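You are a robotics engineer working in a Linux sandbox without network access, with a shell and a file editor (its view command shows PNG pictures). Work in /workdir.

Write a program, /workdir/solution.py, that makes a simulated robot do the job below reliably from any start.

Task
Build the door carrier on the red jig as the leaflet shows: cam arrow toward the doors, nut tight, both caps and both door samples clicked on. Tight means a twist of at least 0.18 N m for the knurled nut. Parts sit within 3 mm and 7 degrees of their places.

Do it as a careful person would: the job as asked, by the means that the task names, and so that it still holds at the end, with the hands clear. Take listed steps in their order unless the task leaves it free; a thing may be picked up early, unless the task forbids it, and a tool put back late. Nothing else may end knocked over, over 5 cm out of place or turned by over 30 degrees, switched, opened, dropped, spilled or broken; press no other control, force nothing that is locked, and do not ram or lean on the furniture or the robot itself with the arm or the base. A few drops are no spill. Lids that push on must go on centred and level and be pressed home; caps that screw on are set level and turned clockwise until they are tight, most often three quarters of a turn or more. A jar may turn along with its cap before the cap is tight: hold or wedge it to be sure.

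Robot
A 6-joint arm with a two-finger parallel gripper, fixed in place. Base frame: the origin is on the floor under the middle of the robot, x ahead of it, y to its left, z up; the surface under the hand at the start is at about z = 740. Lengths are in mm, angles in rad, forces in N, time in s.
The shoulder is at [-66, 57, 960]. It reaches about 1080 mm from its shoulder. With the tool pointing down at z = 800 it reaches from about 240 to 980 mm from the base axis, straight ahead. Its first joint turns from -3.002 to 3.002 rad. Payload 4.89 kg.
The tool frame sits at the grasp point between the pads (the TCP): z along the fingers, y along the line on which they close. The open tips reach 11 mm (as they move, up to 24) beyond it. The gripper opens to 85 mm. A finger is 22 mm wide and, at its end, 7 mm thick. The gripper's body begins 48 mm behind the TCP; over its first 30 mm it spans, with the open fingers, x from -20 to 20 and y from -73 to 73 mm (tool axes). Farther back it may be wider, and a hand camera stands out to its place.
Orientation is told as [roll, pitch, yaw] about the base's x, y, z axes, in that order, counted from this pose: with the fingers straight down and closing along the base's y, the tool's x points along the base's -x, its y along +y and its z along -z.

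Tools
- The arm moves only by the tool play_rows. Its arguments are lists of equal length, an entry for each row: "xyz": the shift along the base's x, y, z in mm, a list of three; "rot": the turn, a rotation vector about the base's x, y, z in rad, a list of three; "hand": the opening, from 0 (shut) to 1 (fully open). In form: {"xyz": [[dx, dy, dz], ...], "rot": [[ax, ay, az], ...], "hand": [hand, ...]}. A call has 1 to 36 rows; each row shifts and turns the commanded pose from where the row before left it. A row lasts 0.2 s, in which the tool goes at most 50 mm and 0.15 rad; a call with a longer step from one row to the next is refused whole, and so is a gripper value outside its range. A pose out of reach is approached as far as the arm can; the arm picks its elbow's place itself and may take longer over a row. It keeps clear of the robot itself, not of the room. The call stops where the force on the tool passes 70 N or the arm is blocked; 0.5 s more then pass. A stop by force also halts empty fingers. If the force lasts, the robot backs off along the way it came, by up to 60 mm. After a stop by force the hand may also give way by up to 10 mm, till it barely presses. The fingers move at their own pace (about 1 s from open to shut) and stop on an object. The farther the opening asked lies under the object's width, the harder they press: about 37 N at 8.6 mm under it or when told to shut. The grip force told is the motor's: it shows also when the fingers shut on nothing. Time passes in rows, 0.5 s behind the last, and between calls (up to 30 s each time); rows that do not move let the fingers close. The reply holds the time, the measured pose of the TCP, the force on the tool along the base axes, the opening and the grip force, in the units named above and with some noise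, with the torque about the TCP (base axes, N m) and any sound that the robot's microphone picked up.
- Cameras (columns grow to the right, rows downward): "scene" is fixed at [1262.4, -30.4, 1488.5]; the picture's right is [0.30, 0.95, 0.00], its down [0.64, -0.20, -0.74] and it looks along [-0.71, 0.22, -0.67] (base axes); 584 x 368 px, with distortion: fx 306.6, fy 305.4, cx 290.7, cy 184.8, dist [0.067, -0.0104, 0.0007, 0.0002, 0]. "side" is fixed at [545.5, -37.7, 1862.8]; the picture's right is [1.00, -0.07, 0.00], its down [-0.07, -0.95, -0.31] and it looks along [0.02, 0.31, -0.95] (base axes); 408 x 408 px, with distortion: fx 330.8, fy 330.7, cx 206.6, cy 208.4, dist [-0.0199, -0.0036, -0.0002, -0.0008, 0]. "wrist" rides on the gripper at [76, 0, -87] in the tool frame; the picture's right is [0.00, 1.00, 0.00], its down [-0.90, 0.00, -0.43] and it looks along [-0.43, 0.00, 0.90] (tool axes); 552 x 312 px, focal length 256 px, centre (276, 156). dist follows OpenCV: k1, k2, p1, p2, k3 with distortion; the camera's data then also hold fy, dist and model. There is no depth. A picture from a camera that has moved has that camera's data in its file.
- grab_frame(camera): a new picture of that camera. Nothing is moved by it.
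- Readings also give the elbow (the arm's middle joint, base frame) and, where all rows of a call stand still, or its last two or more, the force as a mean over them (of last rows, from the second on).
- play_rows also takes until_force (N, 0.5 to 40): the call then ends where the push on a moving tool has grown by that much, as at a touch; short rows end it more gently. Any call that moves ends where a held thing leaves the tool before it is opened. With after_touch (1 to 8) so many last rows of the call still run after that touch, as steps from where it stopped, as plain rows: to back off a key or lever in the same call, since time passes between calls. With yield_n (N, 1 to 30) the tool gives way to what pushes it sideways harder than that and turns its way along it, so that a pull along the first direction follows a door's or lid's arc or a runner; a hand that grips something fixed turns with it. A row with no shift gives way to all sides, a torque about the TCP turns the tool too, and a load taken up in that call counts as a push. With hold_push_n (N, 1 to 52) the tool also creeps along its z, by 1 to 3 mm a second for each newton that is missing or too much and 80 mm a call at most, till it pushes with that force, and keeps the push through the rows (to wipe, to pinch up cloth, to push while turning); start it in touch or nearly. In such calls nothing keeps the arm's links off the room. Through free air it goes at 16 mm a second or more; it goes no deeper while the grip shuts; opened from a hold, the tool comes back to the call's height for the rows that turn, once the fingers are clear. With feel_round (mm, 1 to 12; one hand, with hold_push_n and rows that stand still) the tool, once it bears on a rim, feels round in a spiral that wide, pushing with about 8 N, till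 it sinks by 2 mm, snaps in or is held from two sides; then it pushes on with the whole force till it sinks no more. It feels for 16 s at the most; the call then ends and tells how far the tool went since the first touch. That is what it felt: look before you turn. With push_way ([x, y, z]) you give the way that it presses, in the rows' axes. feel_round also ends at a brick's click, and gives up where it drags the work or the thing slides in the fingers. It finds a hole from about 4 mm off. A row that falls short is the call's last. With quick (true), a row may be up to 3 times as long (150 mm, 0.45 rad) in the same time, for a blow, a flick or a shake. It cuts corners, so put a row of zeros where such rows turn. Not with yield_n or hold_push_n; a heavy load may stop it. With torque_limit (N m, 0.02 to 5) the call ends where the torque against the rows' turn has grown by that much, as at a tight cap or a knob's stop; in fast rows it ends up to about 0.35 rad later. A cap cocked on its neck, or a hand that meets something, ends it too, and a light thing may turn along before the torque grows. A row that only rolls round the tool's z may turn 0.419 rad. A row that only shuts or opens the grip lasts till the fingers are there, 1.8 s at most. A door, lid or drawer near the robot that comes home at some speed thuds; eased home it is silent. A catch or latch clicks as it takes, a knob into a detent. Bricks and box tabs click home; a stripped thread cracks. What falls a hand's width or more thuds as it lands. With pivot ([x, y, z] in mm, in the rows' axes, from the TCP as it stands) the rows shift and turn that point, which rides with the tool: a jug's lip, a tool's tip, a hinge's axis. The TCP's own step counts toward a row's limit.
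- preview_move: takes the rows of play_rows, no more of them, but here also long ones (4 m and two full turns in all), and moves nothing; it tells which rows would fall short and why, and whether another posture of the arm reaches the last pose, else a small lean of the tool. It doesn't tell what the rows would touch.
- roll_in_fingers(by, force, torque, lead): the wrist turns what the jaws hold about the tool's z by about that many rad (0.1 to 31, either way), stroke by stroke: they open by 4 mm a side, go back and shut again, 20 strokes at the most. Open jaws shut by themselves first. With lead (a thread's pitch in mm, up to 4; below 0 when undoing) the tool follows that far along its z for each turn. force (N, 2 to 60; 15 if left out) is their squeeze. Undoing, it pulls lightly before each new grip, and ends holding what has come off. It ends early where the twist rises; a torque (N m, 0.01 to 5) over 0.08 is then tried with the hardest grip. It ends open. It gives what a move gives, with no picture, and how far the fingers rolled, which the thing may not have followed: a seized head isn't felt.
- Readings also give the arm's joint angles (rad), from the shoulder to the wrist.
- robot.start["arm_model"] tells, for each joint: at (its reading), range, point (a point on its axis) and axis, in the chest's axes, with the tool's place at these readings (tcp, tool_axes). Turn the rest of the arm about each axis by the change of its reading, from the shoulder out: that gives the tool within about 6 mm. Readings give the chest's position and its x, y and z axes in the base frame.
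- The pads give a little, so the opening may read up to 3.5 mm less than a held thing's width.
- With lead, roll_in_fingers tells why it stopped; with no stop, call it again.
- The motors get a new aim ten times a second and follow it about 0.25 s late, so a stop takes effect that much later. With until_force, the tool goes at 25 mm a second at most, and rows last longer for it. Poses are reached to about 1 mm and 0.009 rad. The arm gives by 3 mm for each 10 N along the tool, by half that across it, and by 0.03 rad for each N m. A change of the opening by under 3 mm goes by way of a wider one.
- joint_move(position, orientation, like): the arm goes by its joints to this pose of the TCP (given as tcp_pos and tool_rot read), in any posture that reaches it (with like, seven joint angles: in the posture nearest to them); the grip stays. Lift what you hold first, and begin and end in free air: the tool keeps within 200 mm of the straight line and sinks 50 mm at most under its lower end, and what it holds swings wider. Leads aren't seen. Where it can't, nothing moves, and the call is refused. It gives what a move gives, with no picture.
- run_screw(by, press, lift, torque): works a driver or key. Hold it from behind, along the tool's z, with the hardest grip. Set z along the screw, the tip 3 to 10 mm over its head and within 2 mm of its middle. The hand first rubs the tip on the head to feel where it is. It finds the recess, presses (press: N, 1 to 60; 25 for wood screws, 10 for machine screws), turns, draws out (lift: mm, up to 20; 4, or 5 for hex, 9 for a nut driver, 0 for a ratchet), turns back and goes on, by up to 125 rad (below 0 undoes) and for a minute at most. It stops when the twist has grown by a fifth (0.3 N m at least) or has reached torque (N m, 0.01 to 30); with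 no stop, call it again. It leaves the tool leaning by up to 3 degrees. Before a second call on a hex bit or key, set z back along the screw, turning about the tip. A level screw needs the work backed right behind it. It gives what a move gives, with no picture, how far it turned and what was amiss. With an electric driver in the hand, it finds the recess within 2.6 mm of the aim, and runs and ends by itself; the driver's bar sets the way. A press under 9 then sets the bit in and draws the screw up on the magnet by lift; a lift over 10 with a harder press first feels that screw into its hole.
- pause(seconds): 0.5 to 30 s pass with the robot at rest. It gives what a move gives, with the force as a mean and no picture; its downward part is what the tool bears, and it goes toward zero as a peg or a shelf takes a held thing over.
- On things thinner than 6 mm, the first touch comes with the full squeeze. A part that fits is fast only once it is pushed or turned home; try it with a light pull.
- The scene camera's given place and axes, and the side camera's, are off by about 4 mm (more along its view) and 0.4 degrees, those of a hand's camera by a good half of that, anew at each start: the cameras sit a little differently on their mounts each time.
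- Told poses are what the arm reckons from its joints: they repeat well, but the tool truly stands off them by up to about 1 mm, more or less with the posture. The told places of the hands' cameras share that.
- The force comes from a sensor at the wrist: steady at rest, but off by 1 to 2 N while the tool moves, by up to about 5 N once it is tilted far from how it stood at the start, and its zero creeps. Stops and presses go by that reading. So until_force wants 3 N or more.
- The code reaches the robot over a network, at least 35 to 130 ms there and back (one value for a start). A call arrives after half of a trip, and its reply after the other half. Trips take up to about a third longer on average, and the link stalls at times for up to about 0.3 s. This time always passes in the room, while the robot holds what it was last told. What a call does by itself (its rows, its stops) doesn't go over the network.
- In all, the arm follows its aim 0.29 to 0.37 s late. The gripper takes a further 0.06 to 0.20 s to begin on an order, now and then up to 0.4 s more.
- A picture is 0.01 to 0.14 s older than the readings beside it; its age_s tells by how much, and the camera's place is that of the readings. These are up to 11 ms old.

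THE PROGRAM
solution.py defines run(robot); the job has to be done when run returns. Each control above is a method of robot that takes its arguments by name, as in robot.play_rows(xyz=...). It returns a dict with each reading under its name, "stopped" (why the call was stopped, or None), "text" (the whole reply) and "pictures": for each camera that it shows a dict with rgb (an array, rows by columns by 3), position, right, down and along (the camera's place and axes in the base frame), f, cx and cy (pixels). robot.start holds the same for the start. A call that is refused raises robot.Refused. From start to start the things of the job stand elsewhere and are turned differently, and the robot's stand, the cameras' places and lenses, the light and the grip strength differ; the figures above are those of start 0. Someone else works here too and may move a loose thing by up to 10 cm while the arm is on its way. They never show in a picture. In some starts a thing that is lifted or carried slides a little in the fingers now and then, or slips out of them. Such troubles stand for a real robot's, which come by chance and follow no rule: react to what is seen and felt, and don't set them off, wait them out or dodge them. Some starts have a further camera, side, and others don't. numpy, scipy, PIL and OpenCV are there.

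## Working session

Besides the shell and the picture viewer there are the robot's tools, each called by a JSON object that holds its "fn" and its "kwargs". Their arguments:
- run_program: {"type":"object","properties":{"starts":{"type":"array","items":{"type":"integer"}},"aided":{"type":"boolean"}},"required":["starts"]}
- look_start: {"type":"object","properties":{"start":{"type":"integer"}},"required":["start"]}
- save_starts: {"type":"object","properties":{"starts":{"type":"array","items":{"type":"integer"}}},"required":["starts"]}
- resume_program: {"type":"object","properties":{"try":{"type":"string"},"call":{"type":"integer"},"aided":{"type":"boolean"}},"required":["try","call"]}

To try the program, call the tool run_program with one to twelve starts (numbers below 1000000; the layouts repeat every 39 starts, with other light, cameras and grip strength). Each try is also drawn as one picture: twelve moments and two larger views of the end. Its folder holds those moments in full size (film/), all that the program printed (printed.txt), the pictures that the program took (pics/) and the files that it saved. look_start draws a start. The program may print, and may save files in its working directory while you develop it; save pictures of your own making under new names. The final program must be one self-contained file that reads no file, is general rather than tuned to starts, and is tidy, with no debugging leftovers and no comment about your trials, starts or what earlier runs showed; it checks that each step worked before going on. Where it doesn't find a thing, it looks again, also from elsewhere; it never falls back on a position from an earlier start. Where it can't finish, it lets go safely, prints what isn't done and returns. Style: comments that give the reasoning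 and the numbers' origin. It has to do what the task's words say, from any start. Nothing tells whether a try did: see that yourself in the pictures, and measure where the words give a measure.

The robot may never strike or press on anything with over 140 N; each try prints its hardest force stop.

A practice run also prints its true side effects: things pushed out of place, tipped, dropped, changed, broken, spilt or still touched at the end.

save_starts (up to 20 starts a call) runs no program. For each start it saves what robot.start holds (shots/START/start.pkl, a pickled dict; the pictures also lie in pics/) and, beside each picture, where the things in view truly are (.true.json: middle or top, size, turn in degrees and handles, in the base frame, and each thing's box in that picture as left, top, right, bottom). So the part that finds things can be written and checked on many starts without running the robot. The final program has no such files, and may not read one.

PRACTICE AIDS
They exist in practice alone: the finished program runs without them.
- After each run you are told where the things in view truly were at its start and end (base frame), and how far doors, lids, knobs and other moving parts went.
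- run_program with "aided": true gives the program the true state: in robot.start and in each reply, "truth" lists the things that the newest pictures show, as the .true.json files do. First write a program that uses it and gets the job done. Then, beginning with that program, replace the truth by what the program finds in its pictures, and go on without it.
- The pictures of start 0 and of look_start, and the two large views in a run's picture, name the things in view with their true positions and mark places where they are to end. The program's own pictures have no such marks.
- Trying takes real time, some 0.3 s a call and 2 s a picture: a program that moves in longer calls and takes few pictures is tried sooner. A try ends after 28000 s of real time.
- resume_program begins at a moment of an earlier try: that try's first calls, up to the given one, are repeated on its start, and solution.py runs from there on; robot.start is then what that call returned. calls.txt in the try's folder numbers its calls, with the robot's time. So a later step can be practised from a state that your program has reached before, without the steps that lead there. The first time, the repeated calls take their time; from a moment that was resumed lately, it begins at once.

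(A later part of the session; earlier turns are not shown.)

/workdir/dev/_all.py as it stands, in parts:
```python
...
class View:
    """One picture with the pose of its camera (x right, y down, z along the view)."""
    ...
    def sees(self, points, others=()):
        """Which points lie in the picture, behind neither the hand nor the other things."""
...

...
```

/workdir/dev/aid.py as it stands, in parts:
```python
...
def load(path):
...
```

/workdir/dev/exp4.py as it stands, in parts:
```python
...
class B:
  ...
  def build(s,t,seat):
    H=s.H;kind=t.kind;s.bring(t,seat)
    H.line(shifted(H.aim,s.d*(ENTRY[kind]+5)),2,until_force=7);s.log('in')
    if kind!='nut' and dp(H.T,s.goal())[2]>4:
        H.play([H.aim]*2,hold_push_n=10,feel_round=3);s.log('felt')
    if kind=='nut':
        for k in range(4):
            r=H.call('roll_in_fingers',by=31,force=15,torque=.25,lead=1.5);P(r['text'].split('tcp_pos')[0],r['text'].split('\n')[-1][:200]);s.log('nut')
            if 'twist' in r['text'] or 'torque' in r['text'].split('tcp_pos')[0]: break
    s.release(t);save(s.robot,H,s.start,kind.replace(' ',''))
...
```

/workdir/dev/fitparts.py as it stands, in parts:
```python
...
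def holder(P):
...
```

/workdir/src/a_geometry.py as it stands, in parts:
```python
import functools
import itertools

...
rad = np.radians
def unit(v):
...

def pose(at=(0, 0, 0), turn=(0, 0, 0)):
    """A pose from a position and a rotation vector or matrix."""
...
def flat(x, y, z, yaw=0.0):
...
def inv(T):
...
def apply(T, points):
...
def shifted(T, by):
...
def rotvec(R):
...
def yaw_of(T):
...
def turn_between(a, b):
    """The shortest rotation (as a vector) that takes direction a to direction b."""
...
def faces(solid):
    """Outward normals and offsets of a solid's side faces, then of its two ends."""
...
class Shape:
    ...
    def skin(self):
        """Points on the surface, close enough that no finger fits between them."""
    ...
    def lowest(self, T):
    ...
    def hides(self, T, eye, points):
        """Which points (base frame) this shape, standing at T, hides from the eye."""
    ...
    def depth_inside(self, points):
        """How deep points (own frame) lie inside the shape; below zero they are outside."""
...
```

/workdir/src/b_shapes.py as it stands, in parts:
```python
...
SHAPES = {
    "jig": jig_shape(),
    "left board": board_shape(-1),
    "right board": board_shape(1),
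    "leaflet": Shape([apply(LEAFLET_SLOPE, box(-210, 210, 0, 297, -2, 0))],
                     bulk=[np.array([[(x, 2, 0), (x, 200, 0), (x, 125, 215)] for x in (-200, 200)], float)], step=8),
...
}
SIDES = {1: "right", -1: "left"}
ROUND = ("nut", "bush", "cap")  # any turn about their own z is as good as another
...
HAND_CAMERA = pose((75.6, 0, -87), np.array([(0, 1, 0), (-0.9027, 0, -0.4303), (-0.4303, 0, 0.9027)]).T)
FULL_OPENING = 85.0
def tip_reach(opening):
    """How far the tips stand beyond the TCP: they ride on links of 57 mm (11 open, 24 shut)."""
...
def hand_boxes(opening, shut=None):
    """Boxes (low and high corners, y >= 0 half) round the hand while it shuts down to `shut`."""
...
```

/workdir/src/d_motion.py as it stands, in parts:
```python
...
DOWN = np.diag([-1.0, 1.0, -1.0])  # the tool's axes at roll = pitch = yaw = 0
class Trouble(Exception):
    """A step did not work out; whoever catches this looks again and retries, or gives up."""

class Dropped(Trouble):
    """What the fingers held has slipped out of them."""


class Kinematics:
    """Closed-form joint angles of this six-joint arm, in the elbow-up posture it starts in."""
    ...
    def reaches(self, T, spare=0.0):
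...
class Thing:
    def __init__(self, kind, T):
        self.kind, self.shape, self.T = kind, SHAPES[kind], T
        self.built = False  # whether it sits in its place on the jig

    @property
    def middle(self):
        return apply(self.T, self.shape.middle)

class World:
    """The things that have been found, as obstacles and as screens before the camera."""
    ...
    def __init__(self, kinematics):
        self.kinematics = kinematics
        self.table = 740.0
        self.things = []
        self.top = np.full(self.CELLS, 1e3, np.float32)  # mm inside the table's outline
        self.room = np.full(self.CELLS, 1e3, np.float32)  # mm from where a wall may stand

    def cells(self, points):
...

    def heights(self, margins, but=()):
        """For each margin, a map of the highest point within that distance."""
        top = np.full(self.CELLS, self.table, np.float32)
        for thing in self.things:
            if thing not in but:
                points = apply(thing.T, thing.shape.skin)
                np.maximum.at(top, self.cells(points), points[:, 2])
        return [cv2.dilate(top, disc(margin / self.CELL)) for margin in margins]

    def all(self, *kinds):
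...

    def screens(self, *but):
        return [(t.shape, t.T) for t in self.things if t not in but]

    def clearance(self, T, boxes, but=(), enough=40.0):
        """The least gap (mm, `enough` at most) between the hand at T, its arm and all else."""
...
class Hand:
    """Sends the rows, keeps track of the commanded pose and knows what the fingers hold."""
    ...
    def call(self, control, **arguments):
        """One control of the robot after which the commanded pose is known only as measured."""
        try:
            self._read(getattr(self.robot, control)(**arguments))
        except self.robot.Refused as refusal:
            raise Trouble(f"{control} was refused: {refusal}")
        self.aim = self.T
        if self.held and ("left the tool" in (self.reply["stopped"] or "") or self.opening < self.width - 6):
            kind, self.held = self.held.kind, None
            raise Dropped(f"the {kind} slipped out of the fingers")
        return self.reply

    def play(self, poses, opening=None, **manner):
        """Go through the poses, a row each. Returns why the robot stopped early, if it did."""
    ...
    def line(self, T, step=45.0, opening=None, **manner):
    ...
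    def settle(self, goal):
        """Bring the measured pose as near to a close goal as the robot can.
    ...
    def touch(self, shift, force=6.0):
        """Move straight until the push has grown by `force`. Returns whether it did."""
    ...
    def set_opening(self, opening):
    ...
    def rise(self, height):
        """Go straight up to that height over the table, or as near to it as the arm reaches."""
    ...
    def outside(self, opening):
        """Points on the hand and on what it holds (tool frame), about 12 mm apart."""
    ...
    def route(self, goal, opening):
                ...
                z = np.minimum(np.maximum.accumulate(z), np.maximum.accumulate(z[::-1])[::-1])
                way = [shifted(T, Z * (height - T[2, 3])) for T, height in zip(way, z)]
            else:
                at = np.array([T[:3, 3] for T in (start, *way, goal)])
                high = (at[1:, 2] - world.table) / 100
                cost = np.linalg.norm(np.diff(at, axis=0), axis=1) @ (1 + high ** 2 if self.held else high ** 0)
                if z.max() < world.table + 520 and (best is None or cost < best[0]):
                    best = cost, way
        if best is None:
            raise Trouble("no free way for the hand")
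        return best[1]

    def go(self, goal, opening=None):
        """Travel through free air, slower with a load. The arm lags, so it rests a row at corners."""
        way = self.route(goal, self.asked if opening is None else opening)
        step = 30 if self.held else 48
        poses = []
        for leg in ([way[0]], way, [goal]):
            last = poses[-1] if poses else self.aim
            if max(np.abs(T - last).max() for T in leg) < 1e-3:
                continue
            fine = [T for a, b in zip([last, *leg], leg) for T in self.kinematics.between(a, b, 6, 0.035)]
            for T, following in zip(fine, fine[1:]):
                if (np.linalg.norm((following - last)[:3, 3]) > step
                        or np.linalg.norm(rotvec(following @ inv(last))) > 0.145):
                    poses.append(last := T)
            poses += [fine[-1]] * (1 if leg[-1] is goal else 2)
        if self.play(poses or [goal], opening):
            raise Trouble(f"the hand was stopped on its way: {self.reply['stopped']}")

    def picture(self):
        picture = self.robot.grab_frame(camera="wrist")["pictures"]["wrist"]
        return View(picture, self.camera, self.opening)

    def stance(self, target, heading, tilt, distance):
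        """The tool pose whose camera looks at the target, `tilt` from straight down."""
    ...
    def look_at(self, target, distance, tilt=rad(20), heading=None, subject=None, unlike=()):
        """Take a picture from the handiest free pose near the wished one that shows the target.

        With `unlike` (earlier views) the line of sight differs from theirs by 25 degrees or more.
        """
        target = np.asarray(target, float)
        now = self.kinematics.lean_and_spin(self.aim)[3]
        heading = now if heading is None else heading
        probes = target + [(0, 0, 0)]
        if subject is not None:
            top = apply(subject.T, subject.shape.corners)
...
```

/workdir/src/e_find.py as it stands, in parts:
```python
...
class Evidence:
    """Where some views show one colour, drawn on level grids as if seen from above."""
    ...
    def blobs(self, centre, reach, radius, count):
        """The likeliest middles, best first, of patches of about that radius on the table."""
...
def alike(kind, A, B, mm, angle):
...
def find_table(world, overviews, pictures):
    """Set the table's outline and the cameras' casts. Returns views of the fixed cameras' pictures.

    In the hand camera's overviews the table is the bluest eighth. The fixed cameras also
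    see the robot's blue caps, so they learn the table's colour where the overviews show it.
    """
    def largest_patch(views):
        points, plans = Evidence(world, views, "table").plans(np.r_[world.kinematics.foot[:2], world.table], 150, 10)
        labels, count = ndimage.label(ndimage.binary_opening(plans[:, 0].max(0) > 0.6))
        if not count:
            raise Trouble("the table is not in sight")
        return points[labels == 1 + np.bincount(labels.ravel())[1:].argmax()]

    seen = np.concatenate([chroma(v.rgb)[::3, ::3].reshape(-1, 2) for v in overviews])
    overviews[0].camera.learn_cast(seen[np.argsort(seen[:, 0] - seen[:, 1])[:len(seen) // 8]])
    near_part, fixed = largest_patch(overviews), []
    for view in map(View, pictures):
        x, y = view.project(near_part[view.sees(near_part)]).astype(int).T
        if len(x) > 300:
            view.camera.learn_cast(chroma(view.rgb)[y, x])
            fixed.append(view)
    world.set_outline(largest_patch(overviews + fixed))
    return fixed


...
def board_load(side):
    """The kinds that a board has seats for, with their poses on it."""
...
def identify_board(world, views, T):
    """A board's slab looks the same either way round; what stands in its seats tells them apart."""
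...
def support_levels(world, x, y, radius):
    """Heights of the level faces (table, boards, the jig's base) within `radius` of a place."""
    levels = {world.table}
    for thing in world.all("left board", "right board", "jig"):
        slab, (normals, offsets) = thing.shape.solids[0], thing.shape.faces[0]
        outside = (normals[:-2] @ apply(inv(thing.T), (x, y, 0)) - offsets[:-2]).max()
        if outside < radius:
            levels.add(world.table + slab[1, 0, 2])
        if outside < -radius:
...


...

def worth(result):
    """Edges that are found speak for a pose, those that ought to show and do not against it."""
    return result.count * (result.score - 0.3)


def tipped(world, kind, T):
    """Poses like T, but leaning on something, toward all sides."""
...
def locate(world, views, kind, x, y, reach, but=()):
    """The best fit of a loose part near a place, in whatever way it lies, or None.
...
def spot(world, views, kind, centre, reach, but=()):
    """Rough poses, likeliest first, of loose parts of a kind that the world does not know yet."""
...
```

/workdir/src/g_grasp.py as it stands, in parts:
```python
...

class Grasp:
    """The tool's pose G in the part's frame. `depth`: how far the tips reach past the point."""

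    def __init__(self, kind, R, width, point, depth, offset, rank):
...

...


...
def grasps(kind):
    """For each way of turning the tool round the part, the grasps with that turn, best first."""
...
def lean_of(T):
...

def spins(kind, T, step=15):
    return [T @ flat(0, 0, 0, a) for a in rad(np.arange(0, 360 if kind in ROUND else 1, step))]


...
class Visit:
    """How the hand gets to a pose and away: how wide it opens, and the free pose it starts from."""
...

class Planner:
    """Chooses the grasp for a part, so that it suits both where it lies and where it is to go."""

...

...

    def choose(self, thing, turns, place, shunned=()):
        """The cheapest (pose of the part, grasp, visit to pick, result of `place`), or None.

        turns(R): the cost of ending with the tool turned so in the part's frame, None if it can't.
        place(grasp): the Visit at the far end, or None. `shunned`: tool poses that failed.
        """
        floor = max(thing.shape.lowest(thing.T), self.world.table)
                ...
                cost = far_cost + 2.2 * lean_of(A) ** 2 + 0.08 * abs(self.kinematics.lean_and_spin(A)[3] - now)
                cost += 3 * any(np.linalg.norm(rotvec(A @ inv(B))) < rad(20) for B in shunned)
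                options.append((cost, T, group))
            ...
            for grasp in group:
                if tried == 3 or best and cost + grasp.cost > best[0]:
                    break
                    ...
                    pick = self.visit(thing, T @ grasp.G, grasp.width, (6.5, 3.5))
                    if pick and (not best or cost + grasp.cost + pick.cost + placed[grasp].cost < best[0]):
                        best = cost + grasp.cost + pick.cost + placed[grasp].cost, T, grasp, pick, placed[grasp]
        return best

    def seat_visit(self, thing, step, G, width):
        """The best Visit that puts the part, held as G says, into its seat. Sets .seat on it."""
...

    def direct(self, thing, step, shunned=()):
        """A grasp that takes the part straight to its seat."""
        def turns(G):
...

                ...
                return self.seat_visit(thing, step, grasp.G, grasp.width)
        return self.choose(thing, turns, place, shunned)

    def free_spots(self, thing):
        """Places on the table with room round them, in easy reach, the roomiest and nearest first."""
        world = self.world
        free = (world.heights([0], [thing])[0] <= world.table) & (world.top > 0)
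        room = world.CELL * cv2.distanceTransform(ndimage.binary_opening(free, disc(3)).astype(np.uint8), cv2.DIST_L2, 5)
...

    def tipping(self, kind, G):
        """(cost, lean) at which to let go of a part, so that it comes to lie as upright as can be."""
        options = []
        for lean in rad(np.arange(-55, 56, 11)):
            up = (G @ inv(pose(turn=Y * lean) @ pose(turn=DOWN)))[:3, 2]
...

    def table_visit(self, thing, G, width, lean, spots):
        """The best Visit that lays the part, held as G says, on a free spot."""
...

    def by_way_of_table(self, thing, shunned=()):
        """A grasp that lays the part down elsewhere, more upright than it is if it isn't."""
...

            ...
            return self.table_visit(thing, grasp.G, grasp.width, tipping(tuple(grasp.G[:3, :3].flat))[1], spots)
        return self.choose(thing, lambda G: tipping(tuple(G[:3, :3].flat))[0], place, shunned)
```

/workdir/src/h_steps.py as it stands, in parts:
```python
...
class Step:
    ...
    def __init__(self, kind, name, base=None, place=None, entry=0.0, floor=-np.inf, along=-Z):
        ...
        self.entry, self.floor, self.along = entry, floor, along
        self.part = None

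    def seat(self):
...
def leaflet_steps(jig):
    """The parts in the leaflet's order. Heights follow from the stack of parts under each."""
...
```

```bash
cd /workdir/src; python - <<'E'
def sub(f,a,b,n=1):
    s=open(f).read();assert s.count(a)>=1,(f,a);open(f,'w').write(s.replace(a,b) if n==0 else s.replace(a,b,n))
f='d_motion.py'
sub(f,'''class Dropped(Trouble):
    """What the fingers held has slipped out of them."""


''','')
sub(f,'''        self.built = False  # whether it sits in its place on the jig
''','''        self.built = False  # whether it sits in its place on the jig
        self.level = True  # whether it rests on a level face, rather than leaning on something
        self.doubtful = False  # whether it may have moved since it was measured
        self.shunned = []  # tool poses from which gripping it failed
''')
sub(f,'''        self.things = []
        self.top =''','''        self.things = []
        self.reserved = []  # things as they will stand later; nothing is laid down there
        self.top =''')
sub(f,'''    def heights(self, margins, but=()):
        """For each margin, a map of the highest point within that distance."""
        top = np.full(self.CELLS, self.table, np.float32)
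        for thing in self.things:''','''    def heights(self, margins, but=(), also=()):
        """For each margin, a map of the highest point within that distance."""
        top = np.full(self.CELLS, self.table, np.float32)
        for thing in [*self.things, *also]:''')
sub(f,'''    def screens(self, *but):''','''    def loose(self, *kinds):
        return [t for t in self.all(*(kinds or PARTS)) if not t.built]

    def riders(self, carrier):
        """What moves along with the jig or a board."""
        normals, offsets = carrier.shape.faces[0]
        return [t for t in self.all(*PARTS) if (carrier.kind == "jig" if t.built else
                8 < t.shape.lowest(t.T) - self.table < 40
                and (normals[:-2] @ apply(inv(carrier.T), t.middle) < offsets[:-2]).all())]

    def move(self, carrier, T):
        for rider in self.riders(carrier):
            rider.T = T @ inv(carrier.T) @ rider.T
        carrier.T = T

    def screens(self, *but):''')
sub(f,'''            kind, self.held = self.held.kind, None
            raise Dropped(f"the {kind} slipped out of the fingers")''','''            dropped, self.held = self.held, None
            self.world.things.remove(dropped)
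            raise Trouble(f"the {dropped.kind} slipped out of the fingers")''')
sub(f,'''        """Travel through free air, slower with a load. The arm lags, so it rests a row at corners."""
''','''        """Travel through free air, slower with a load. The arm lags, so it rests a row at corners.

        Low down it sinks by 13 mm a row at most: a stop comes 0.3 s late, and at 3.3 N for
        each mm that leaves the 70 N of the robot's own stop under 140 N.
        """
''')
sub(f,'''                if (np.linalg.norm((following - last)[:3, 3]) > step
''','''                if (np.linalg.norm((following - last)[:3, 3]) > step
                        or last[2, 3] - following[2, 3] > 13 and following[2, 3] < self.world.table + 180
''')
sub(f,'''    def picture(self):''','''    def come_down(self, goal, opening=None):
        """Go to a pose low among the things, the last 40 mm by feel: one may have been moved there."""
        above = shifted(goal, 40 * Z)
        self.go(above if self.kinematics.reaches(above) else goal, opening)
        if self.line(goal, 5, until_force=10):
            raise Trouble("the hand met something on its way down")

    def picture(self):''')
sub(f,'''        """Take a picture from the handiest free pose near the wished one that shows the target.
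''','''        """A picture from the handiest free pose near the wished one that shows the target, or None.
''')
sub(f,'''        if best is None:
            raise Trouble("no pose to look from")
        self.go(best[1])
        return self.picture()''','''        if best is not None:
            self.go(best[1])
            return self.picture()''')
sub('b_shapes.py','''SIDES = {1''','''PARTS = {"arm": 2, "door": 2, "left holder": 1, "right holder": 1, "cam": 1, "nut": 1, "damper": 2, "bush": 2, "cap": 2}
BOARDS = ("left board", "right board")
SIDES = {1''')
sub('e_find.py','''def worth(result):
    """Edges that are found speak for a pose, those that ought to show and do not against it."""
    return result.count * (result.score - 0.3)


''','')
sub('e_find.py','world.all("left board", "right board", "jig")','world.all("jig", *BOARDS)')
f='g_grasp.py'
sub(f,'rad(np.arange(-55, 56, 11))','rad(np.arange(-52.5, 53, 7.5))')
sub(f,'world.heights([0], [thing])[0]','world.heights([0], [thing], world.reserved)[0]')
sub(f,'''    def choose(self, thing, turns, place, shunned=()):
        """The cheapest (pose of the part, grasp, visit to pick, result of `place`), or None.

        turns(R): the cost of ending with the tool turned so in the part's frame, None if it can't.
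        place(grasp): the Visit at the far end, or None. `shunned`: tool poses that failed.
        """''','''    def choose(self, thing, turns, place):
        """The cheapest Plan, or None.

        turns(G): the cost of ending with the tool turned so in the part's frame, None if it can't.
        place(grasp): the Visit at the far end, or None.
        """''')
sub(f,'for B in shunned)','for B in thing.shunned)')
sub(f,'cost + grasp.cost > best[0]:','cost + grasp.cost > best.cost:')
sub(f,'''                    if pick and (not best or cost + grasp.cost + pick.cost + placed[grasp].cost < best[0]):
                        best = cost + grasp.cost + pick.cost + placed[grasp].cost, T, grasp, pick, placed[grasp]''','''                    if pick and (not best or cost + grasp.cost + pick.cost + placed[grasp].cost < best.cost):
                        best = Plan(cost + grasp.cost + pick.cost + placed[grasp].cost, thing, grasp, pick, placed[grasp])''')
sub(f,'''class Planner:''','''Plan = collections.namedtuple("Plan", "cost thing grasp pick place")


class Planner:''')
sub(f,'def direct(self, thing, step, shunned=()):','def direct(self, thing, step):')
sub(f,'return self.choose(thing, turns, place, shunned)','return self.choose(thing, turns, place)')
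sub(f,'def by_way_of_table(self, thing, shunned=()):','def by_way_of_table(self, thing):')
sub(f,'[0], place, shunned)','[0], place)')
open(f,'a').write('''
    def pick_cost(self, thing, among):
        """How hard the part would be to pick up at all, if only these other things stood about."""
        present, self.world.things = self.world.things, among
        plan = self.choose(thing, lambda G: 0.0, lambda grasp: Visit(0.0, None, None, None))
        self.world.things = present
        return plan.cost if plan else np.inf

    def blockers(self, thing):
        """Loose neighbours without which the part could be picked up, the most hindering first."""
        near = [t for t in self.world.loose() if t is not thing and gap_between(thing.shape, thing.T, t) < 150]
        costs = [self.pick_cost(thing, [t for t in self.world.things if t is not other]) for other in near]
        return [near[k] for k in np.argsort(costs) if costs[k] < np.inf]

    def walled_in(self, thing, steps, T):
        """Whether a loose part would be in the way, or hard to get at, by the time that it is due.

        T is where the jig will stand, `steps` are those still to do.
        """
        due = max(k for k, step in enumerate(steps) if step.kind == thing.kind)
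        jig = self.world.all("jig")[0]
        future = [Thing("jig", T)] + [Thing(s.kind, T @ s.on_jig) for s in steps[:due] if s.kind != thing.kind]
        future += [Thing(t.kind, T @ inv(jig.T) @ t.T) for t in self.world.things if t.built]
        gap = min(gap_between(thing.shape, thing.T, t) for t in future)
        if gap > 100:
            return False
        left = [t for t in self.world.things if t.kind in (*BOARDS, "leaflet")]
        left += self.world.loose(*[s.kind for s in steps[due:]])
        cost = self.pick_cost(thing, left + future)
        return gap < 5 and T is not jig.T or cost > 3 and cost > 2 + min(self.pick_cost(thing, self.world.things), 1e3)

    def crowding(self, steps, T):
        """How badly the holders and doors among these steps would lack room or reach, with the jig at T."""
        cost = 0.0
        for step in steps:
            if step.kind in ("left holder", "right holder", "door"):
                shape, S = SHAPES[step.kind], T @ step.on_jig
                start = S @ pose(-step.along * (step.entry + 6))
                cost += max(0, *[7 - gap_between(shape, at, t) for at in (S, start) for t in self.world.all("leaflet", *BOARDS)])
                lean = min((lean_of(G) for G in (group[0].G for group in grasps(step.kind)) if lean_of(G) < rad(47)
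                            and all(self.kinematics.reaches(at @ G, 4) for at in (S, shifted(start, 45 * Z)))), default=np.pi)
                cost += 12 * max(lean - rad(16), 0)
        return cost

    def push(self, steps):
        """The shift of the jig that gives those steps room, and the hand's pose for pushing it.

        The open fingers push side by side on an edge of the base, on either side of the jig's
        centre of mass, so that it slides without turning. None if it is best left where it is.
        """
        world, jig = self.world, self.world.all("jig")[0]
        best, least = None, self.crowding(steps, jig.T) - 1
        boxes, (normals, offsets) = hand_boxes(FULL_OPENING), jig.shape.faces[0]
        moving = [jig, *world.riders(jig), *[t for t in world.loose() if t.shape.radius < 40]]
        for normal, offset in zip(normals[:-2], offsets[:-2]) if least > 0 else ():
            edge = jig.shape.centre * (1, 1, 0) + normal * (offset - normal @ jig.shape.centre)
            if min((offsets - normals @ (edge + side * 55 * np.cross(Z, normal))).min() for side in SIDES) < -0.1:
                continue  # the edge is too short for both fingers
            facing = jig.T @ flat(*edge, np.arctan2(normal[1], normal[0]))
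            starts = []
            for lean, turn in itertools.product(rad([0, 10, -10, 20, -20, 30, -30]), (0, np.pi)):
                A = pose(turn=Y * lean) @ flat(0, 0, 0, turn) @ pose(turn=DOWN)
                tips = apply(A, [(x, 0, tip_reach(FULL_OPENING)) for x in (-11, 11)])
                starts.append(facing @ shifted(A, (PUSH_GAP - tips[:, 0].min(), 0, 3 - tips[:, 2].min())))
            for distance in range(15, 110, 15):
                shift = -distance * facing[:3, 0]
                T = shifted(jig.T, shift)
                if (min(gap_between(jig.shape, T, t) for t in world.all("leaflet", *BOARDS)) < 4
                        or world.top[world.cells(apply(T, jig.shape.solids[0][0]))].min() < 0):
                    break
                cost = self.crowding(steps, T) + distance / 30
                for A in starts if cost < least else ():
                    way = [A, shifted(A, 50 * Z)]
                    if (all(self.kinematics.reaches(B, 2) and world.clearance(B, boxes, moving[1 + len(world.riders(jig)):]) > 1.5
                            for B in way) and world.clearance(shifted(A, shift), boxes, moving) > 1.5):
                        best, least = (shift, A), cost
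                        break
        return best
''')
sub(f,'''

class Grasp:''','''PUSH_GAP = 7.0  # mm from the jig's edge, where the fingers come down to push it


class Grasp:''')
sub(f,'''def spins(''','''def gap_between(shape, T, other):
    """About how far a shape at T is from another thing; below zero they overlap."""
    points = np.r_[shape.corners, shape.skin[::3]]
    return -other.shape.depth_inside(apply(inv(other.T) @ T, points)).max()


def spins(''')
sub('a_geometry.py','import functools\n','import collections\nimport functools\n')
f='h_steps.py'
sub(f,'''        self.part = None
''','''        self.on_jig = base.on_jig @ place if base else np.eye(4)
        self.part = None  # the thing, once it is on
''')
E
cat > f_scout.py <<'E'


def refit(world, thing, views, sigma, **how):
    """Fit a known thing anew near its pose. A round one keeps its spin, which no picture shows."""
    result = fit(thing.shape, thing.T, views, sigma, world.screens(thing), **how)
    if thing.kind in ROUND:
        result.T[:3, :3] = (pose(turn=turn_between(thing.T[:3, 2], result.T[:3, 2])) @ thing.T)[:3, :3]
    return result


class Scout:
    """Moves the hand camera about to find the things, and again when one is not where it was."""

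    def __init__(self, hand):
        self.hand, self.world = hand, hand.world
        self.jig = None
        self.views = []  # wide views that still hold true
        self.refuted = []  # (kind, place) of likenesses that a close look did not bear out

    def survey(self):
        """Find the table, the jig, the leaflet and the boards, and the parts in the boards' seats."""
        world, pictures = self.world, self.hand.robot.start["pictures"]
        red = Evidence(world, [View(p) for p in pictures.values()], "red").blobs(Z * world.table, 1100, 130, 1)
        for centre in [*red, *[apply(flat(0, 0, world.table, rad(a)), 650 * X) for a in (0, 70, -70, 130, -130)]]:
            self.views = self.overviews(centre)
            fixed = find_table(world, self.views, [p for name, p in pictures.items() if name != "wrist"])
            T = None if fixed is None else find_large(world, self.views, "jig", centre, 700)
            if T is not None:
                break
        else:
            raise Trouble("the jig is nowhere to be seen")
        self.jig = Thing("jig", T)
        world.things.append(self.jig)
        world.things.append(Thing("leaflet", self.find_large("leaflet", self.jig.middle, 600, also=fixed)))
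        self.calibrate()
        for _ in BOARDS:
            side, T = identify_board(world, self.views, self.find_large("right board", self.jig.middle, 600))
            world.things += [Thing(f"{SIDES[side]} board", T)] + [Thing(kind, T @ seat) for kind, seat in board_load(side)]
        for board in world.all(*BOARDS):
            heading = np.arctan2(*(self.jig.middle - board.middle)[1::-1])
            views = self.views[:3] + self.look(board.middle, 340, rad(20), heading, board)
            world.move(board, refit(world, board, views, [2, 2, 0, 0, 0, 0.01]).T)
            for part in world.riders(board):
                seen = refit(world, part, views, [2, 2, 0, 0, 0, 0.03])
                part.T, part.doubtful = seen.T, seen.score < 0.3

    def overviews(self, centre):
        """Three pictures from 390 mm up, above the leaflet's top, that take in 1.2 m of table."""
        foot, views = self.world.kinematics.foot, []
        out, bearing = np.linalg.norm((centre - foot)[:2]), np.arctan2(*(centre - foot)[1::-1])
        for side in (-1, 0, 1)[::1 if np.cross(centre - foot, self.hand.T[:3, 3] - foot)[2] < 0 else -1]:
            turned = flat(*foot[:2], self.world.table + 390, bearing + side * np.arctan(350 / out))
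            self.hand.go(turned @ pose(X * np.clip(np.hypot(out, 300 * side) - 170, 380, 800), DOWN), FULL_OPENING)
            views.append(self.hand.picture())
        return views

    def look(self, *how):
        """Add a wide view. Returns it in a list, which is empty if there was no pose to take it from."""
        taken = [view for view in [self.hand.look_at(*how)] if view]
        self.views += taken
        return taken

    def calibrate(self):
        """Correct the hand camera's mount on the jig, seen from four sides."""
        jig, camera = self.jig, self.hand.camera
        for _ in range(3):
            bearing, views = np.arctan2(jig.T[1, 3], jig.T[0, 3]), []
            for heading, distance in ((-135, 230), (-45, 170), (45, 230), (135, 170)):
                views += self.look(apply(jig.T, (0, -20, 100)), distance, rad(25), bearing + rad(heading), jig)
                if views and refit(self.world, jig, views[-1:], [4, 4, 3, 0, 0, 0.01]).score < 0.42:
                    break
            else:
                T = calibrate(jig.shape, jig.T, views)
                if min(fit(jig.shape, T, [v], [1, 1, 1, 0, 0, 0]).score for v in views) > 0.45:
                    jig.T = T
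                    return
            camera.mount = np.eye(4)
            self.views = self.overviews(jig.middle)
            self.refind(jig)
        raise Trouble("the jig does not look as it should")

    def scan(self, centre, distance, count):
        """Yield the views at hand, then one new view after another of what is least seen near the centre."""
        world, steps = self.world, np.arange(-800, 801, 25.0)
        points = np.r_[centre[:2], world.table + 18] + np.stack([*np.meshgrid(steps, steps), np.zeros((len(steps),) * 2)], -1)
        useful = (world.top[world.cells(points)] > 0) & (np.linalg.norm((points - world.kinematics.foot)[..., :2], axis=2) < 1150)
        unseen = useful * (np.exp(-np.linalg.norm((points - centre)[..., :2], axis=2) / 150) + 0.01)
        views = list(self.views)
        for _ in range(count):
            if views:
                yield views
            for view in views:
                near = useful & (np.linalg.norm(points - view.eye, axis=2) < 1.5 * distance)
                unseen[near] *= 1 - 0.3 * view.sees(points[near]) - 0.6 * view.sees(points[near], world.screens())
            target = points[np.unravel_index(ndimage.gaussian_filter(unseen, 2.5).argmax(), unseen.shape)]
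            near = np.linalg.norm(points - target, axis=2) < 0.4 * distance

            def gain(way):
                eye = apply(self.hand.stance(target, way[1], way[0], distance), HAND_CAMERA[:3, 3])
                hidden_there = np.any([shape.hides(T, eye, points[near]) for shape, T in world.screens()], axis=0)
                return (unseen[near] @ ~hidden_there) * (1 - 0.1 * way[0])
            tilt, heading = max(itertools.product(rad([12, 38, 50]), rad(np.arange(0, 360, 45))), key=gain)
            views = self.look(target, distance, tilt, heading)
            unseen[near] *= 0.7
        if views:
            yield views

    def find_large(self, kind, centre, reach, but=(), also=()):
        for _ in self.scan(centre, 480, 5):
            T = find_large(self.world, [*self.views, *also], kind, centre, reach, but)
            if T is not None:
                return T
        raise Trouble(f"the {kind} is nowhere to be seen")

    def refind(self, thing):
        """Measure the jig or a board anew, which may have been moved. Returns whether it was."""
        world, before = self.world, thing.T
        self.look(thing.middle, 350, rad(12), None, thing)
        T = self.find_large(thing.kind, thing.middle, 250, [thing, *world.riders(thing), self.hand.held])
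        if thing.kind in BOARDS and T[:3, 0] @ before[:3, 0] < 0:
            T = T @ flat(0, 0, 0, np.pi)
        options = []
        for T in (before, T):
            world.move(thing, T)
            options.append(refit(world, thing, self.views, [2, 2, 0, 0, 0, 0.015]))
        world.move(thing, max(options, key=lambda f: f.score).T)
        return np.abs(apply(thing.T, thing.shape.corners) - apply(before, thing.shape.corners)).max() > 4

    def refresh(self, place):
        """Forget the old views, and measure the jig and the boards near a place anew."""
        self.views, self.refuted = [], []
        near = [t for t in self.world.all("jig", *BOARDS) if np.linalg.norm((t.middle - place)[:2]) < t.shape.radius + 80]
        return any([self.refind(thing) for thing in sorted(near, key=lambda t: np.linalg.norm(t.middle - place))])

    def inspect(self, thing):
        """Measure a loose part from close by, from more sides while in doubt. Returns whether it is there."""
        views, found = [], None
        for distance, tilt in ((170, 25), (150, 38), (150, 50), (170, 50)):
            # The later views face what tells the ways of lying apart: a round part's end, another's flank.
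            telling = thing.T[:3, 2] if thing.kind in ROUND else np.cross(Z, thing.T[:3, 0])
            heading = np.arctan2(telling[1], telling[0]) + np.pi * len(views) if len(views) > 1 else None
            view = self.hand.look_at(thing.middle, distance * max(1, thing.shape.radius / 65), rad(tilt), heading, thing, views)
            if view is None:
                break
            views.append(view)
            x, y, _ = apply(thing.T, thing.shape.centre)
            found = locate(self.world, views, thing.kind, x, y, 14 if found else 26, [thing])
            if not found or found.match < 0.2:
                return False
            thing.T, thing.level = found.T, found.level
            if len(views) > 1 and (found.lead > 1.4 or found.score < 0.35):
                break
        thing.doubtful = not (found and found.score > 0.42 and found.match > 0.3)
        return not thing.doubtful

    def find_part(self, kind, centre):
        """Find one more loose part of a kind, searching outward from a centre."""
        for views in self.scan(centre, 300, 18):
            for T in spot(self.world, views, kind, centre, 900):
                thing = Thing(kind, T)
                if any(k == kind and np.linalg.norm(place - thing.middle) < 20 for k, place in self.refuted):
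                    continue
                self.refuted.append((kind, thing.middle))
                self.world.things.append(thing)
                thing.doubtful = True
                if self.inspect(thing):
                    return
                self.world.things.remove(thing)
        raise Trouble(f"a {kind} is nowhere to be seen")

    def find_parts(self, centre):
        """Measure the doubtful parts again and find those that are missing."""
        for thing in self.world.loose():
            if thing.doubtful and not self.inspect(thing):
                self.world.things.remove(thing)
        for kind, count in PARTS.items():
            for _ in range(count - len(self.world.all(kind))):
                self.find_part(kind, centre)
E
python - <<'E'
def sub(f,a,b,n=1):
    s=open(f).read();assert s.count(a)>=1,(f,a);open(f,'w').write(s.replace(a,b,n))
f='e_find.py'
sub(f,'''        if not count:
            raise Trouble("the table is not in sight")
        return points[labels == 1 + np.bincount(labels.ravel())[1:].argmax()]
''','''        return points[labels == 1 + np.bincount(labels.ravel(), minlength=2)[1:].argmax()]
''')
sub(f,'labels, count = ndimage','labels, _ = ndimage')
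sub(f,'''    for view in map(View, pictures):''','''    if len(near_part) < 2000:  # under 0.2 square metres
        return None
    for view in map(View, pictures):''')
sub(f,'''Returns views of the fixed cameras' pictures.

''','''Returns views of the fixed cameras' pictures,
    or None if the overviews show no table.

''')
E
cat > i_job.py <<'E'


# ======================================================================================
# Doing the job
# ======================================================================================

class Job:
    ATTEMPTS = 8  # for each step

    def __init__(self, robot):
        self.world = World(Kinematics(robot.start))
        self.hand = Hand(robot, self.world)
        self.scout, self.planner = Scout(self.hand), Planner(self.hand)
        self.steps = []
        self.grasp = None  # how the held part was meant to be gripped

    @property
    def to_do(self):
        return [step for step in self.steps if not step.part]

    # ---- taking a part up and laying it down

    def pick(self, plan):
        world, hand, thing, grasp, visit = self.world, self.hand, plan.thing, plan.grasp, plan.pick
        thing.T, thing.doubtful = visit.T @ inv(grasp.G), True
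        hand.come_down(visit.outside, visit.opening)
        sigma = [2, 2, 0.3, 0, 0, 0.04] if thing.level else [1.5, 1.5, 0.6, 0.02, 0.02, 0.03]
        view = hand.picture()
        seen = refit(world, thing, [view], sigma, pivot=grasp.G[:3, 3])
        if seen.score < 0.35:
            raise Trouble(f"the {thing.kind} is not where it was")
        thing.T, goal = seen.T, seen.T @ grasp.G
        back = visit.outside[:3, 3] - visit.T[:3, 3]
        hand.settle(shifted(goal, back))
        blocked = hand.touch((goal - hand.T)[:3, 3], 7) and np.linalg.norm((goal - hand.T)[:3, 3]) > 2.5
        if not blocked:
            hand.set_opening(grasp.width - 12)  # past the 8.6 mm that give the full squeeze
        if blocked or not -4.5 < hand.opening - grasp.width < 2:
            thing.shunned.append(goal)
            self.let_go(visit)
            raise Trouble(f"the fingers did not get round the {thing.kind}")
        # Shutting centres the part between the pads. A leaning one may also tip as they touch it.
        closing = hand.T[:3, 1]
        thing.T = shifted(thing.T, closing * (closing @ (hand.T - goal)[:3, 3]))
        sigma = [1, 0.3, 0.3, 0.003, 0.01, 0.02] if thing.level else [1.5, 0.3, 1, 0.01, 0.06, 0.02]
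        thing.T = refit(world, thing, [hand.picture()], sigma, axes=hand.T[:3, :3], pivot=grasp.G[:3, 3]).T
        hand.held, hand.grip, hand.width, self.grasp = thing, inv(hand.T) @ thing.T, hand.opening, grasp
        boxes = hand_boxes(hand.opening)
        upward = all(world.clearance(shifted(hand.T, up * Z), boxes, [thing], 1) > 0.5 for up in (15, 35, 60, 90))
        if hand.touch(Z * (25 if upward else 4), 14):
            self.let_go(visit)
            raise Trouble(f"the {thing.kind} does not come free")
        if not upward:
            hand.line(shifted(hand.aim, back), 10)

    def let_go(self, visit):
        """Open as far as there is room, and back out along the fingers."""
        hand = self.hand
        hand.held = None
        hand.set_opening(visit.opening)
        hand.line(shifted(hand.aim, visit.outside[:3, 3] - visit.T[:3, 3]), 12)

    def lay_down(self, visit=None):
        """Lay the held part on a free spot of the table."""
        hand, planner, thing, G = self.hand, self.planner, self.hand.held, self.grasp.G
        visit = visit or planner.table_visit(thing, G, self.grasp.width, planner.tipping(thing.kind, G)[1] or 0,
                                             planner.free_spots(thing))
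        if visit is None:
            raise Trouble(f"there is no room to lay the {thing.kind} down")
        hand.come_down(shifted(visit.T, 15 * Z))
        hand.touch(-17 * Z, 5)
        self.let_go(visit)
        thing.shunned = []

    def put_aside(self, things):
        """Lay one of these parts on a free spot, or else a neighbour that keeps the hand from one."""
        planner = self.planner
        for thing in itertools.chain(things, (other for t in things for other in planner.blockers(t))):
            plan = planner.by_way_of_table(thing)
            if plan:
                self.pick(plan)
                self.lay_down(plan.place)
                self.scout.views, self.scout.refuted = [], []
                return self.scout.find_parts(thing.middle)
        raise Trouble(f"the hand cannot get at the {things[0].kind}")

    def fetch(self, step):
        """Pick up a part for the step, held so that it can go to its seat."""
        for _ in range(5):
            things = self.world.loose(step.kind)
            plans = [plan for plan in (self.planner.direct(thing, step) for thing in things) if plan]
            if plans:
                return self.pick(min(plans, key=lambda p: p.cost + np.linalg.norm((p.place.T - p.pick.T)[:3, 3]) / 200))
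            self.put_aside(things)
        raise Trouble(f"no grip takes the {step.kind} to its seat")

    # ---- room for the work

    def make_room(self):
        """Slide the jig if the doors would not fit in where it stands, and move what would be walled in."""
        world, hand, jig = self.world, self.hand, self.scout.jig
        shift, start = self.planner.push(self.to_do) or (None, None)
        T = jig.T if shift is None else shifted(jig.T, shift)
        world.reserved = [Thing("jig", T), *[Thing(step.kind, T @ step.on_jig) for step in self.steps],
                          *[Thing("door", T @ step.on_jig @ pose(-40 * Y)) for step in self.steps if step.kind == "door"]]
        for _ in range(6):
            things = [t for t in world.loose() if self.planner.walled_in(t, self.to_do, T)
                      or start is not None and world.clearance(start, hand_boxes(FULL_OPENING), set(world.things) - {t}) < 1.5]
            if not things:
                break
            self.put_aside(things)
        if shift is not None:
            hand.come_down(shifted(start, 50 * Z), FULL_OPENING)
            if refit(world, jig, [hand.picture()], [1.5, 1.5, 0.3, 0, 0, 0.005]).score < 0.4 or hand.touch(-50 * Z, 7):
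                raise Trouble("the jig is not where it was")
            stuck = hand.touch(shift + unit(shift) * (PUSH_GAP + 2), 35)  # it slides at 15 N; the arm gives by 2 mm
            world.move(jig, shifted(jig.T, (hand.T - start)[:3, 3] * (1, 1, 0) - unit(shift) * PUSH_GAP))
            hand.line(shifted(hand.aim, -unit(shift) * PUSH_GAP), 5)
            self.scout.views = []
            self.scout.refind(jig)
            if stuck:
                raise Trouble("the jig does not slide")

    # ---- putting a part on

    def check_grip(self, view):
        """Take over the held part's pose from the picture if it has slid. Returns whether it has."""
        hand, thing = self.hand, self.hand.held
        how = dict(axes=hand.T[:3, :3], pivot=self.grasp.G[:3, 3])
        still = refit(self.world, thing, [view], [0.3, 0.3, 0.3, 0.003, 0.003, 0.003], **how)
        slid = max((refit(self.world, thing, [view], k * np.array([2, 0.15, 2, 0.004, 0.06, 0.004]), **how) for k in (1, 3)),
                   key=lambda f: f.score)
        if max(still.score, slid.score) < 0.25:
            raise Trouble(f"the {thing.kind} does not sit in the fingers as it did")
        if slid.score > 1.12 * still.score:
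            thing.T, hand.grip = slid.T, inv(hand.T) @ slid.T
        return thing.T is slid.T

    def check_seat(self, step, view, least):
        """Measure the seat in the picture that shows the held part too, so that errors of the arm and
        the camera cancel. Returns whether the seat was there."""
        world, jig, base = self.world, self.scout.jig, step.base.part
        seen = refit(world, jig, [view], [1.5, 1.5, 0.3, 0, 0, 0.002], pivot=step.on_jig[:3, 3])
        if seen.count > 60 and seen.score < least:
            return False
        world.move(jig, seen.T)
        if base is not jig:  # an arm has 0.4 mm of play on its pins; a holder swivels by 3 degrees
            seen = refit(world, base, [view], [0.7, 0.7, 0.3, 0, 0, 0.03 if step.kind == "door" else 0.004],
                         pivot=step.place[:3, 3] * (step.kind != "door"))
            base.T = seen.T
        return seen.score > least - 0.1

    def line_up(self, step):
        """Bring the held part before its seat and measure both. Returns the Visit."""
        hand, least = self.hand, 0.45
        for _ in range(4):
            visit = self.planner.seat_visit(hand.held, step, self.grasp.G, self.grasp.width)
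            if visit is None:
                break
            visit.spin = inv(step.seat()) @ visit.seat
            # From 22 mm above, the camera sees the seat past the part. A door comes down before its holder.
            hand.come_down(self.aim_for(step, visit, step.entry + 6, 45 if step.kind == "door" else 16))
            view = hand.picture()
            before = hand.grip
            self.check_grip(view)
            if not self.check_seat(step, view, least):
                hand.rise(220)
                if not self.scout.refresh(self.scout.jig.middle):
                    least = 0.3
                elif self.planner.push(self.to_do):
                    raise Trouble("the jig has been moved to where there is no room")
            elif np.linalg.norm(rotvec(hand.grip @ inv(before))) < rad(4):
                return visit
        raise Trouble(f"the {step.kind} could not be lined up with its seat")

    def aim_for(self, step, visit, back=0.0, up=0.0):
        """The tool's pose with the held part so far before its seat."""
        return shifted(step.seat() @ visit.spin @ inv(self.hand.grip), up * Z - back * step.way())

    def short(self, step, visit):
        return (self.aim_for(step, visit) - self.hand.T)[:3, 3] @ step.way()

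    def holds(self, way):
        """A light pull, 3 mm and so some 6 N: whether the part is fast."""
        hand, before = self.hand, self.hand.force
        hand.line(shifted(hand.aim, -3 * way), 1)
        pull = (hand.force - before) @ way
        hand.line(shifted(hand.aim, 3 * way), 1)
        return pull > 3.5

    def insert(self, step, visit):
        """Slide the lined-up part home, feeling round where it catches. Returns whether it got there.

        Caps and doors click at 3 N, and the jig slides at 12 N or more, hence the light pushes.
        """
        hand, way, clicks = self.hand, step.way(), step.kind in ("cap", "door")
        rest = 8.5 if step.kind == "nut" else 0.0  # where the nut meets its thread
        start = self.aim_for(step, visit, step.entry + 4)
        if hand.line(start, 5, until_force=7):
            return False
        hand.settle(start)
        hand.heard = ""
        hand.touch(way * (step.entry + 7), 7)
        for reach in (3, 5):
            if self.short(step, visit) > rest + 3 and "snap" not in hand.heard:
                hand.play([hand.aim] * 2, hold_push_n=8 if step.kind == "door" else 10, feel_round=reach, push_way=way.tolist())
        if clicks and "snap" not in hand.heard and self.short(step, visit) < 5:
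            hand.touch(way * 4, 11)
            return "snap" in hand.heard or self.holds(way)
        return self.short(step, visit) < rest + 3 or clicks and "snap" in hand.heard

    def tighten(self, step, visit):
        """Run the nut down its 1.5 mm thread until the twist is 0.25 N m, well over the 0.18 asked."""
        hand, nut = self.hand, self.hand.held
        if lean_of(hand.T) > rad(3) or np.hypot(*hand.grip[:2, 3]) > 1.5:  # the wrist must roll about the stud
            height = self.short(step, visit)
            self.let_go(visit)
            G = Grasp("nut", DOWN, self.grasp.width, 7.5 * Z, 5, 0, 0).G
            visit = self.planner.seat_visit(nut, step, G, self.grasp.width)
            if visit is None:
                raise Trouble("the hand cannot get over the stud")
            visit.spin, hand.grip = inv(step.seat()) @ visit.seat, inv(G)
            hand.come_down(self.aim_for(step, visit, height + 30), visit.opening)
            if not self.check_seat(step, hand.picture(), 0.35):
                raise Trouble("the jig is not where it was")
            hand.settle(self.aim_for(step, visit, height + 30))
            hand.touch(-30 * Z, 7)
        hand.held, tight = None, False
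        for _ in range(6):
            if not tight and self.short(step, visit) > -2.5:
                stopped = hand.call("roll_in_fingers", by=31, force=15, torque=0.25, lead=1.5)["stopped"]
                tight = "rose to the torque" in (stopped or "")
        short = self.short(step, visit)
        self.let_go(visit)
        if not tight or short > 3:
            raise Trouble("the nut did not run down tight")

    def seated(self, step, thing, views):
        """Whether the views show the part in its seat, well within the 3 mm and 7 degrees allowed."""
        seat = thing.T = step.seat()
        seen = refit(self.world, thing, views, [1, 1, 0.5, 0.005, 0.005, 0.02], pivot=(0, 0, 0))
        good = seen.score > 0.3 and alike(thing.kind, seen.T, seat, 2.8, rad(5))
        if good:
            thing.T = pose((*seen.T[:2, 3], seat[2, 3]), Z * yaw_of(seen.T))
        return good

    def put_on(self, step):
        hand = self.hand
        self.fetch(step)
        thing = hand.held
        for _ in range(3):
            visit = self.line_up(step)
            if self.insert(step, visit):
                break
            if hand.line(self.aim_for(step, visit, step.entry + 8), 3, until_force=12):
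                self.let_go(visit)
                raise Trouble(f"the {step.kind} is stuck short of its seat")
        else:
            raise Trouble(f"the {step.kind} does not go in")
        if step.kind == "nut":
            self.tighten(step, visit)
        else:
            self.let_go(visit)
        views = [hand.picture()]
        for _ in range(3):
            if self.seated(step, thing, views[-1:]):
                step.part, thing.built, thing.doubtful = thing, True, False
                return
            views += [view for view in [hand.look_at(thing.middle, 170, rad(30), None, thing, views)] if view]
            self.check_seat(step, views[-1], 0.3)
        raise Trouble(f"the {step.kind} is not seen in its seat")

    # ---- the whole

    def take_stock(self):
        """After a trouble: get clear, free the hand, and find what has moved or fallen."""
        hand, place = self.hand, self.hand.T[:3, 3]
        hand.rise(200)
        self.scout.refresh(place)
        if hand.held:
            self.lay_down()
        self.scout.find_parts(place)

    def attempt(self, name, work):
        """Do a piece of work, taking stock and starting it anew after each trouble."""
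        for attempt in range(self.ATTEMPTS):
            try:
                if attempt:
                    self.take_stock()
                    self.make_room()
                return work()
            except Trouble as trouble:
                print(f"{name}: {trouble}")
        raise Trouble(f"the {name} did not work out in {self.ATTEMPTS} attempts")

    def build(self):
        for step in self.to_do:
            self.attempt(step.name, lambda: self.put_on(step))
            print(f"{step.name}: on")

    def run(self):
        self.scout.survey()
        self.steps = leaflet_steps(self.scout.jig)
        self.attempt("preparation", lambda: (self.scout.find_parts(self.scout.jig.middle), self.make_room()))
        self.build()

    def stand_clear(self):
        hand = self.hand
        if hand.held:
            try:
                self.lay_down()
            except Trouble:
                hand.touch(Z * (self.world.table - hand.aim[2, 3]), 5)
                hand.held = None
                hand.set_opening(hand.opening + 10)
        hand.rise(330)


def run(robot):
    job = Job(robot)
    try:
        job.run()
    except Trouble as trouble:
        print(f"Giving up: {trouble}. Not done: {', '.join(step.name for step in job.to_do) or 'everything'}.")
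    else:
        print("The door carrier is built.")
    job.stand_clear()
E
cd ../dev; python -c "import lib"
```

```text
(no output)
```

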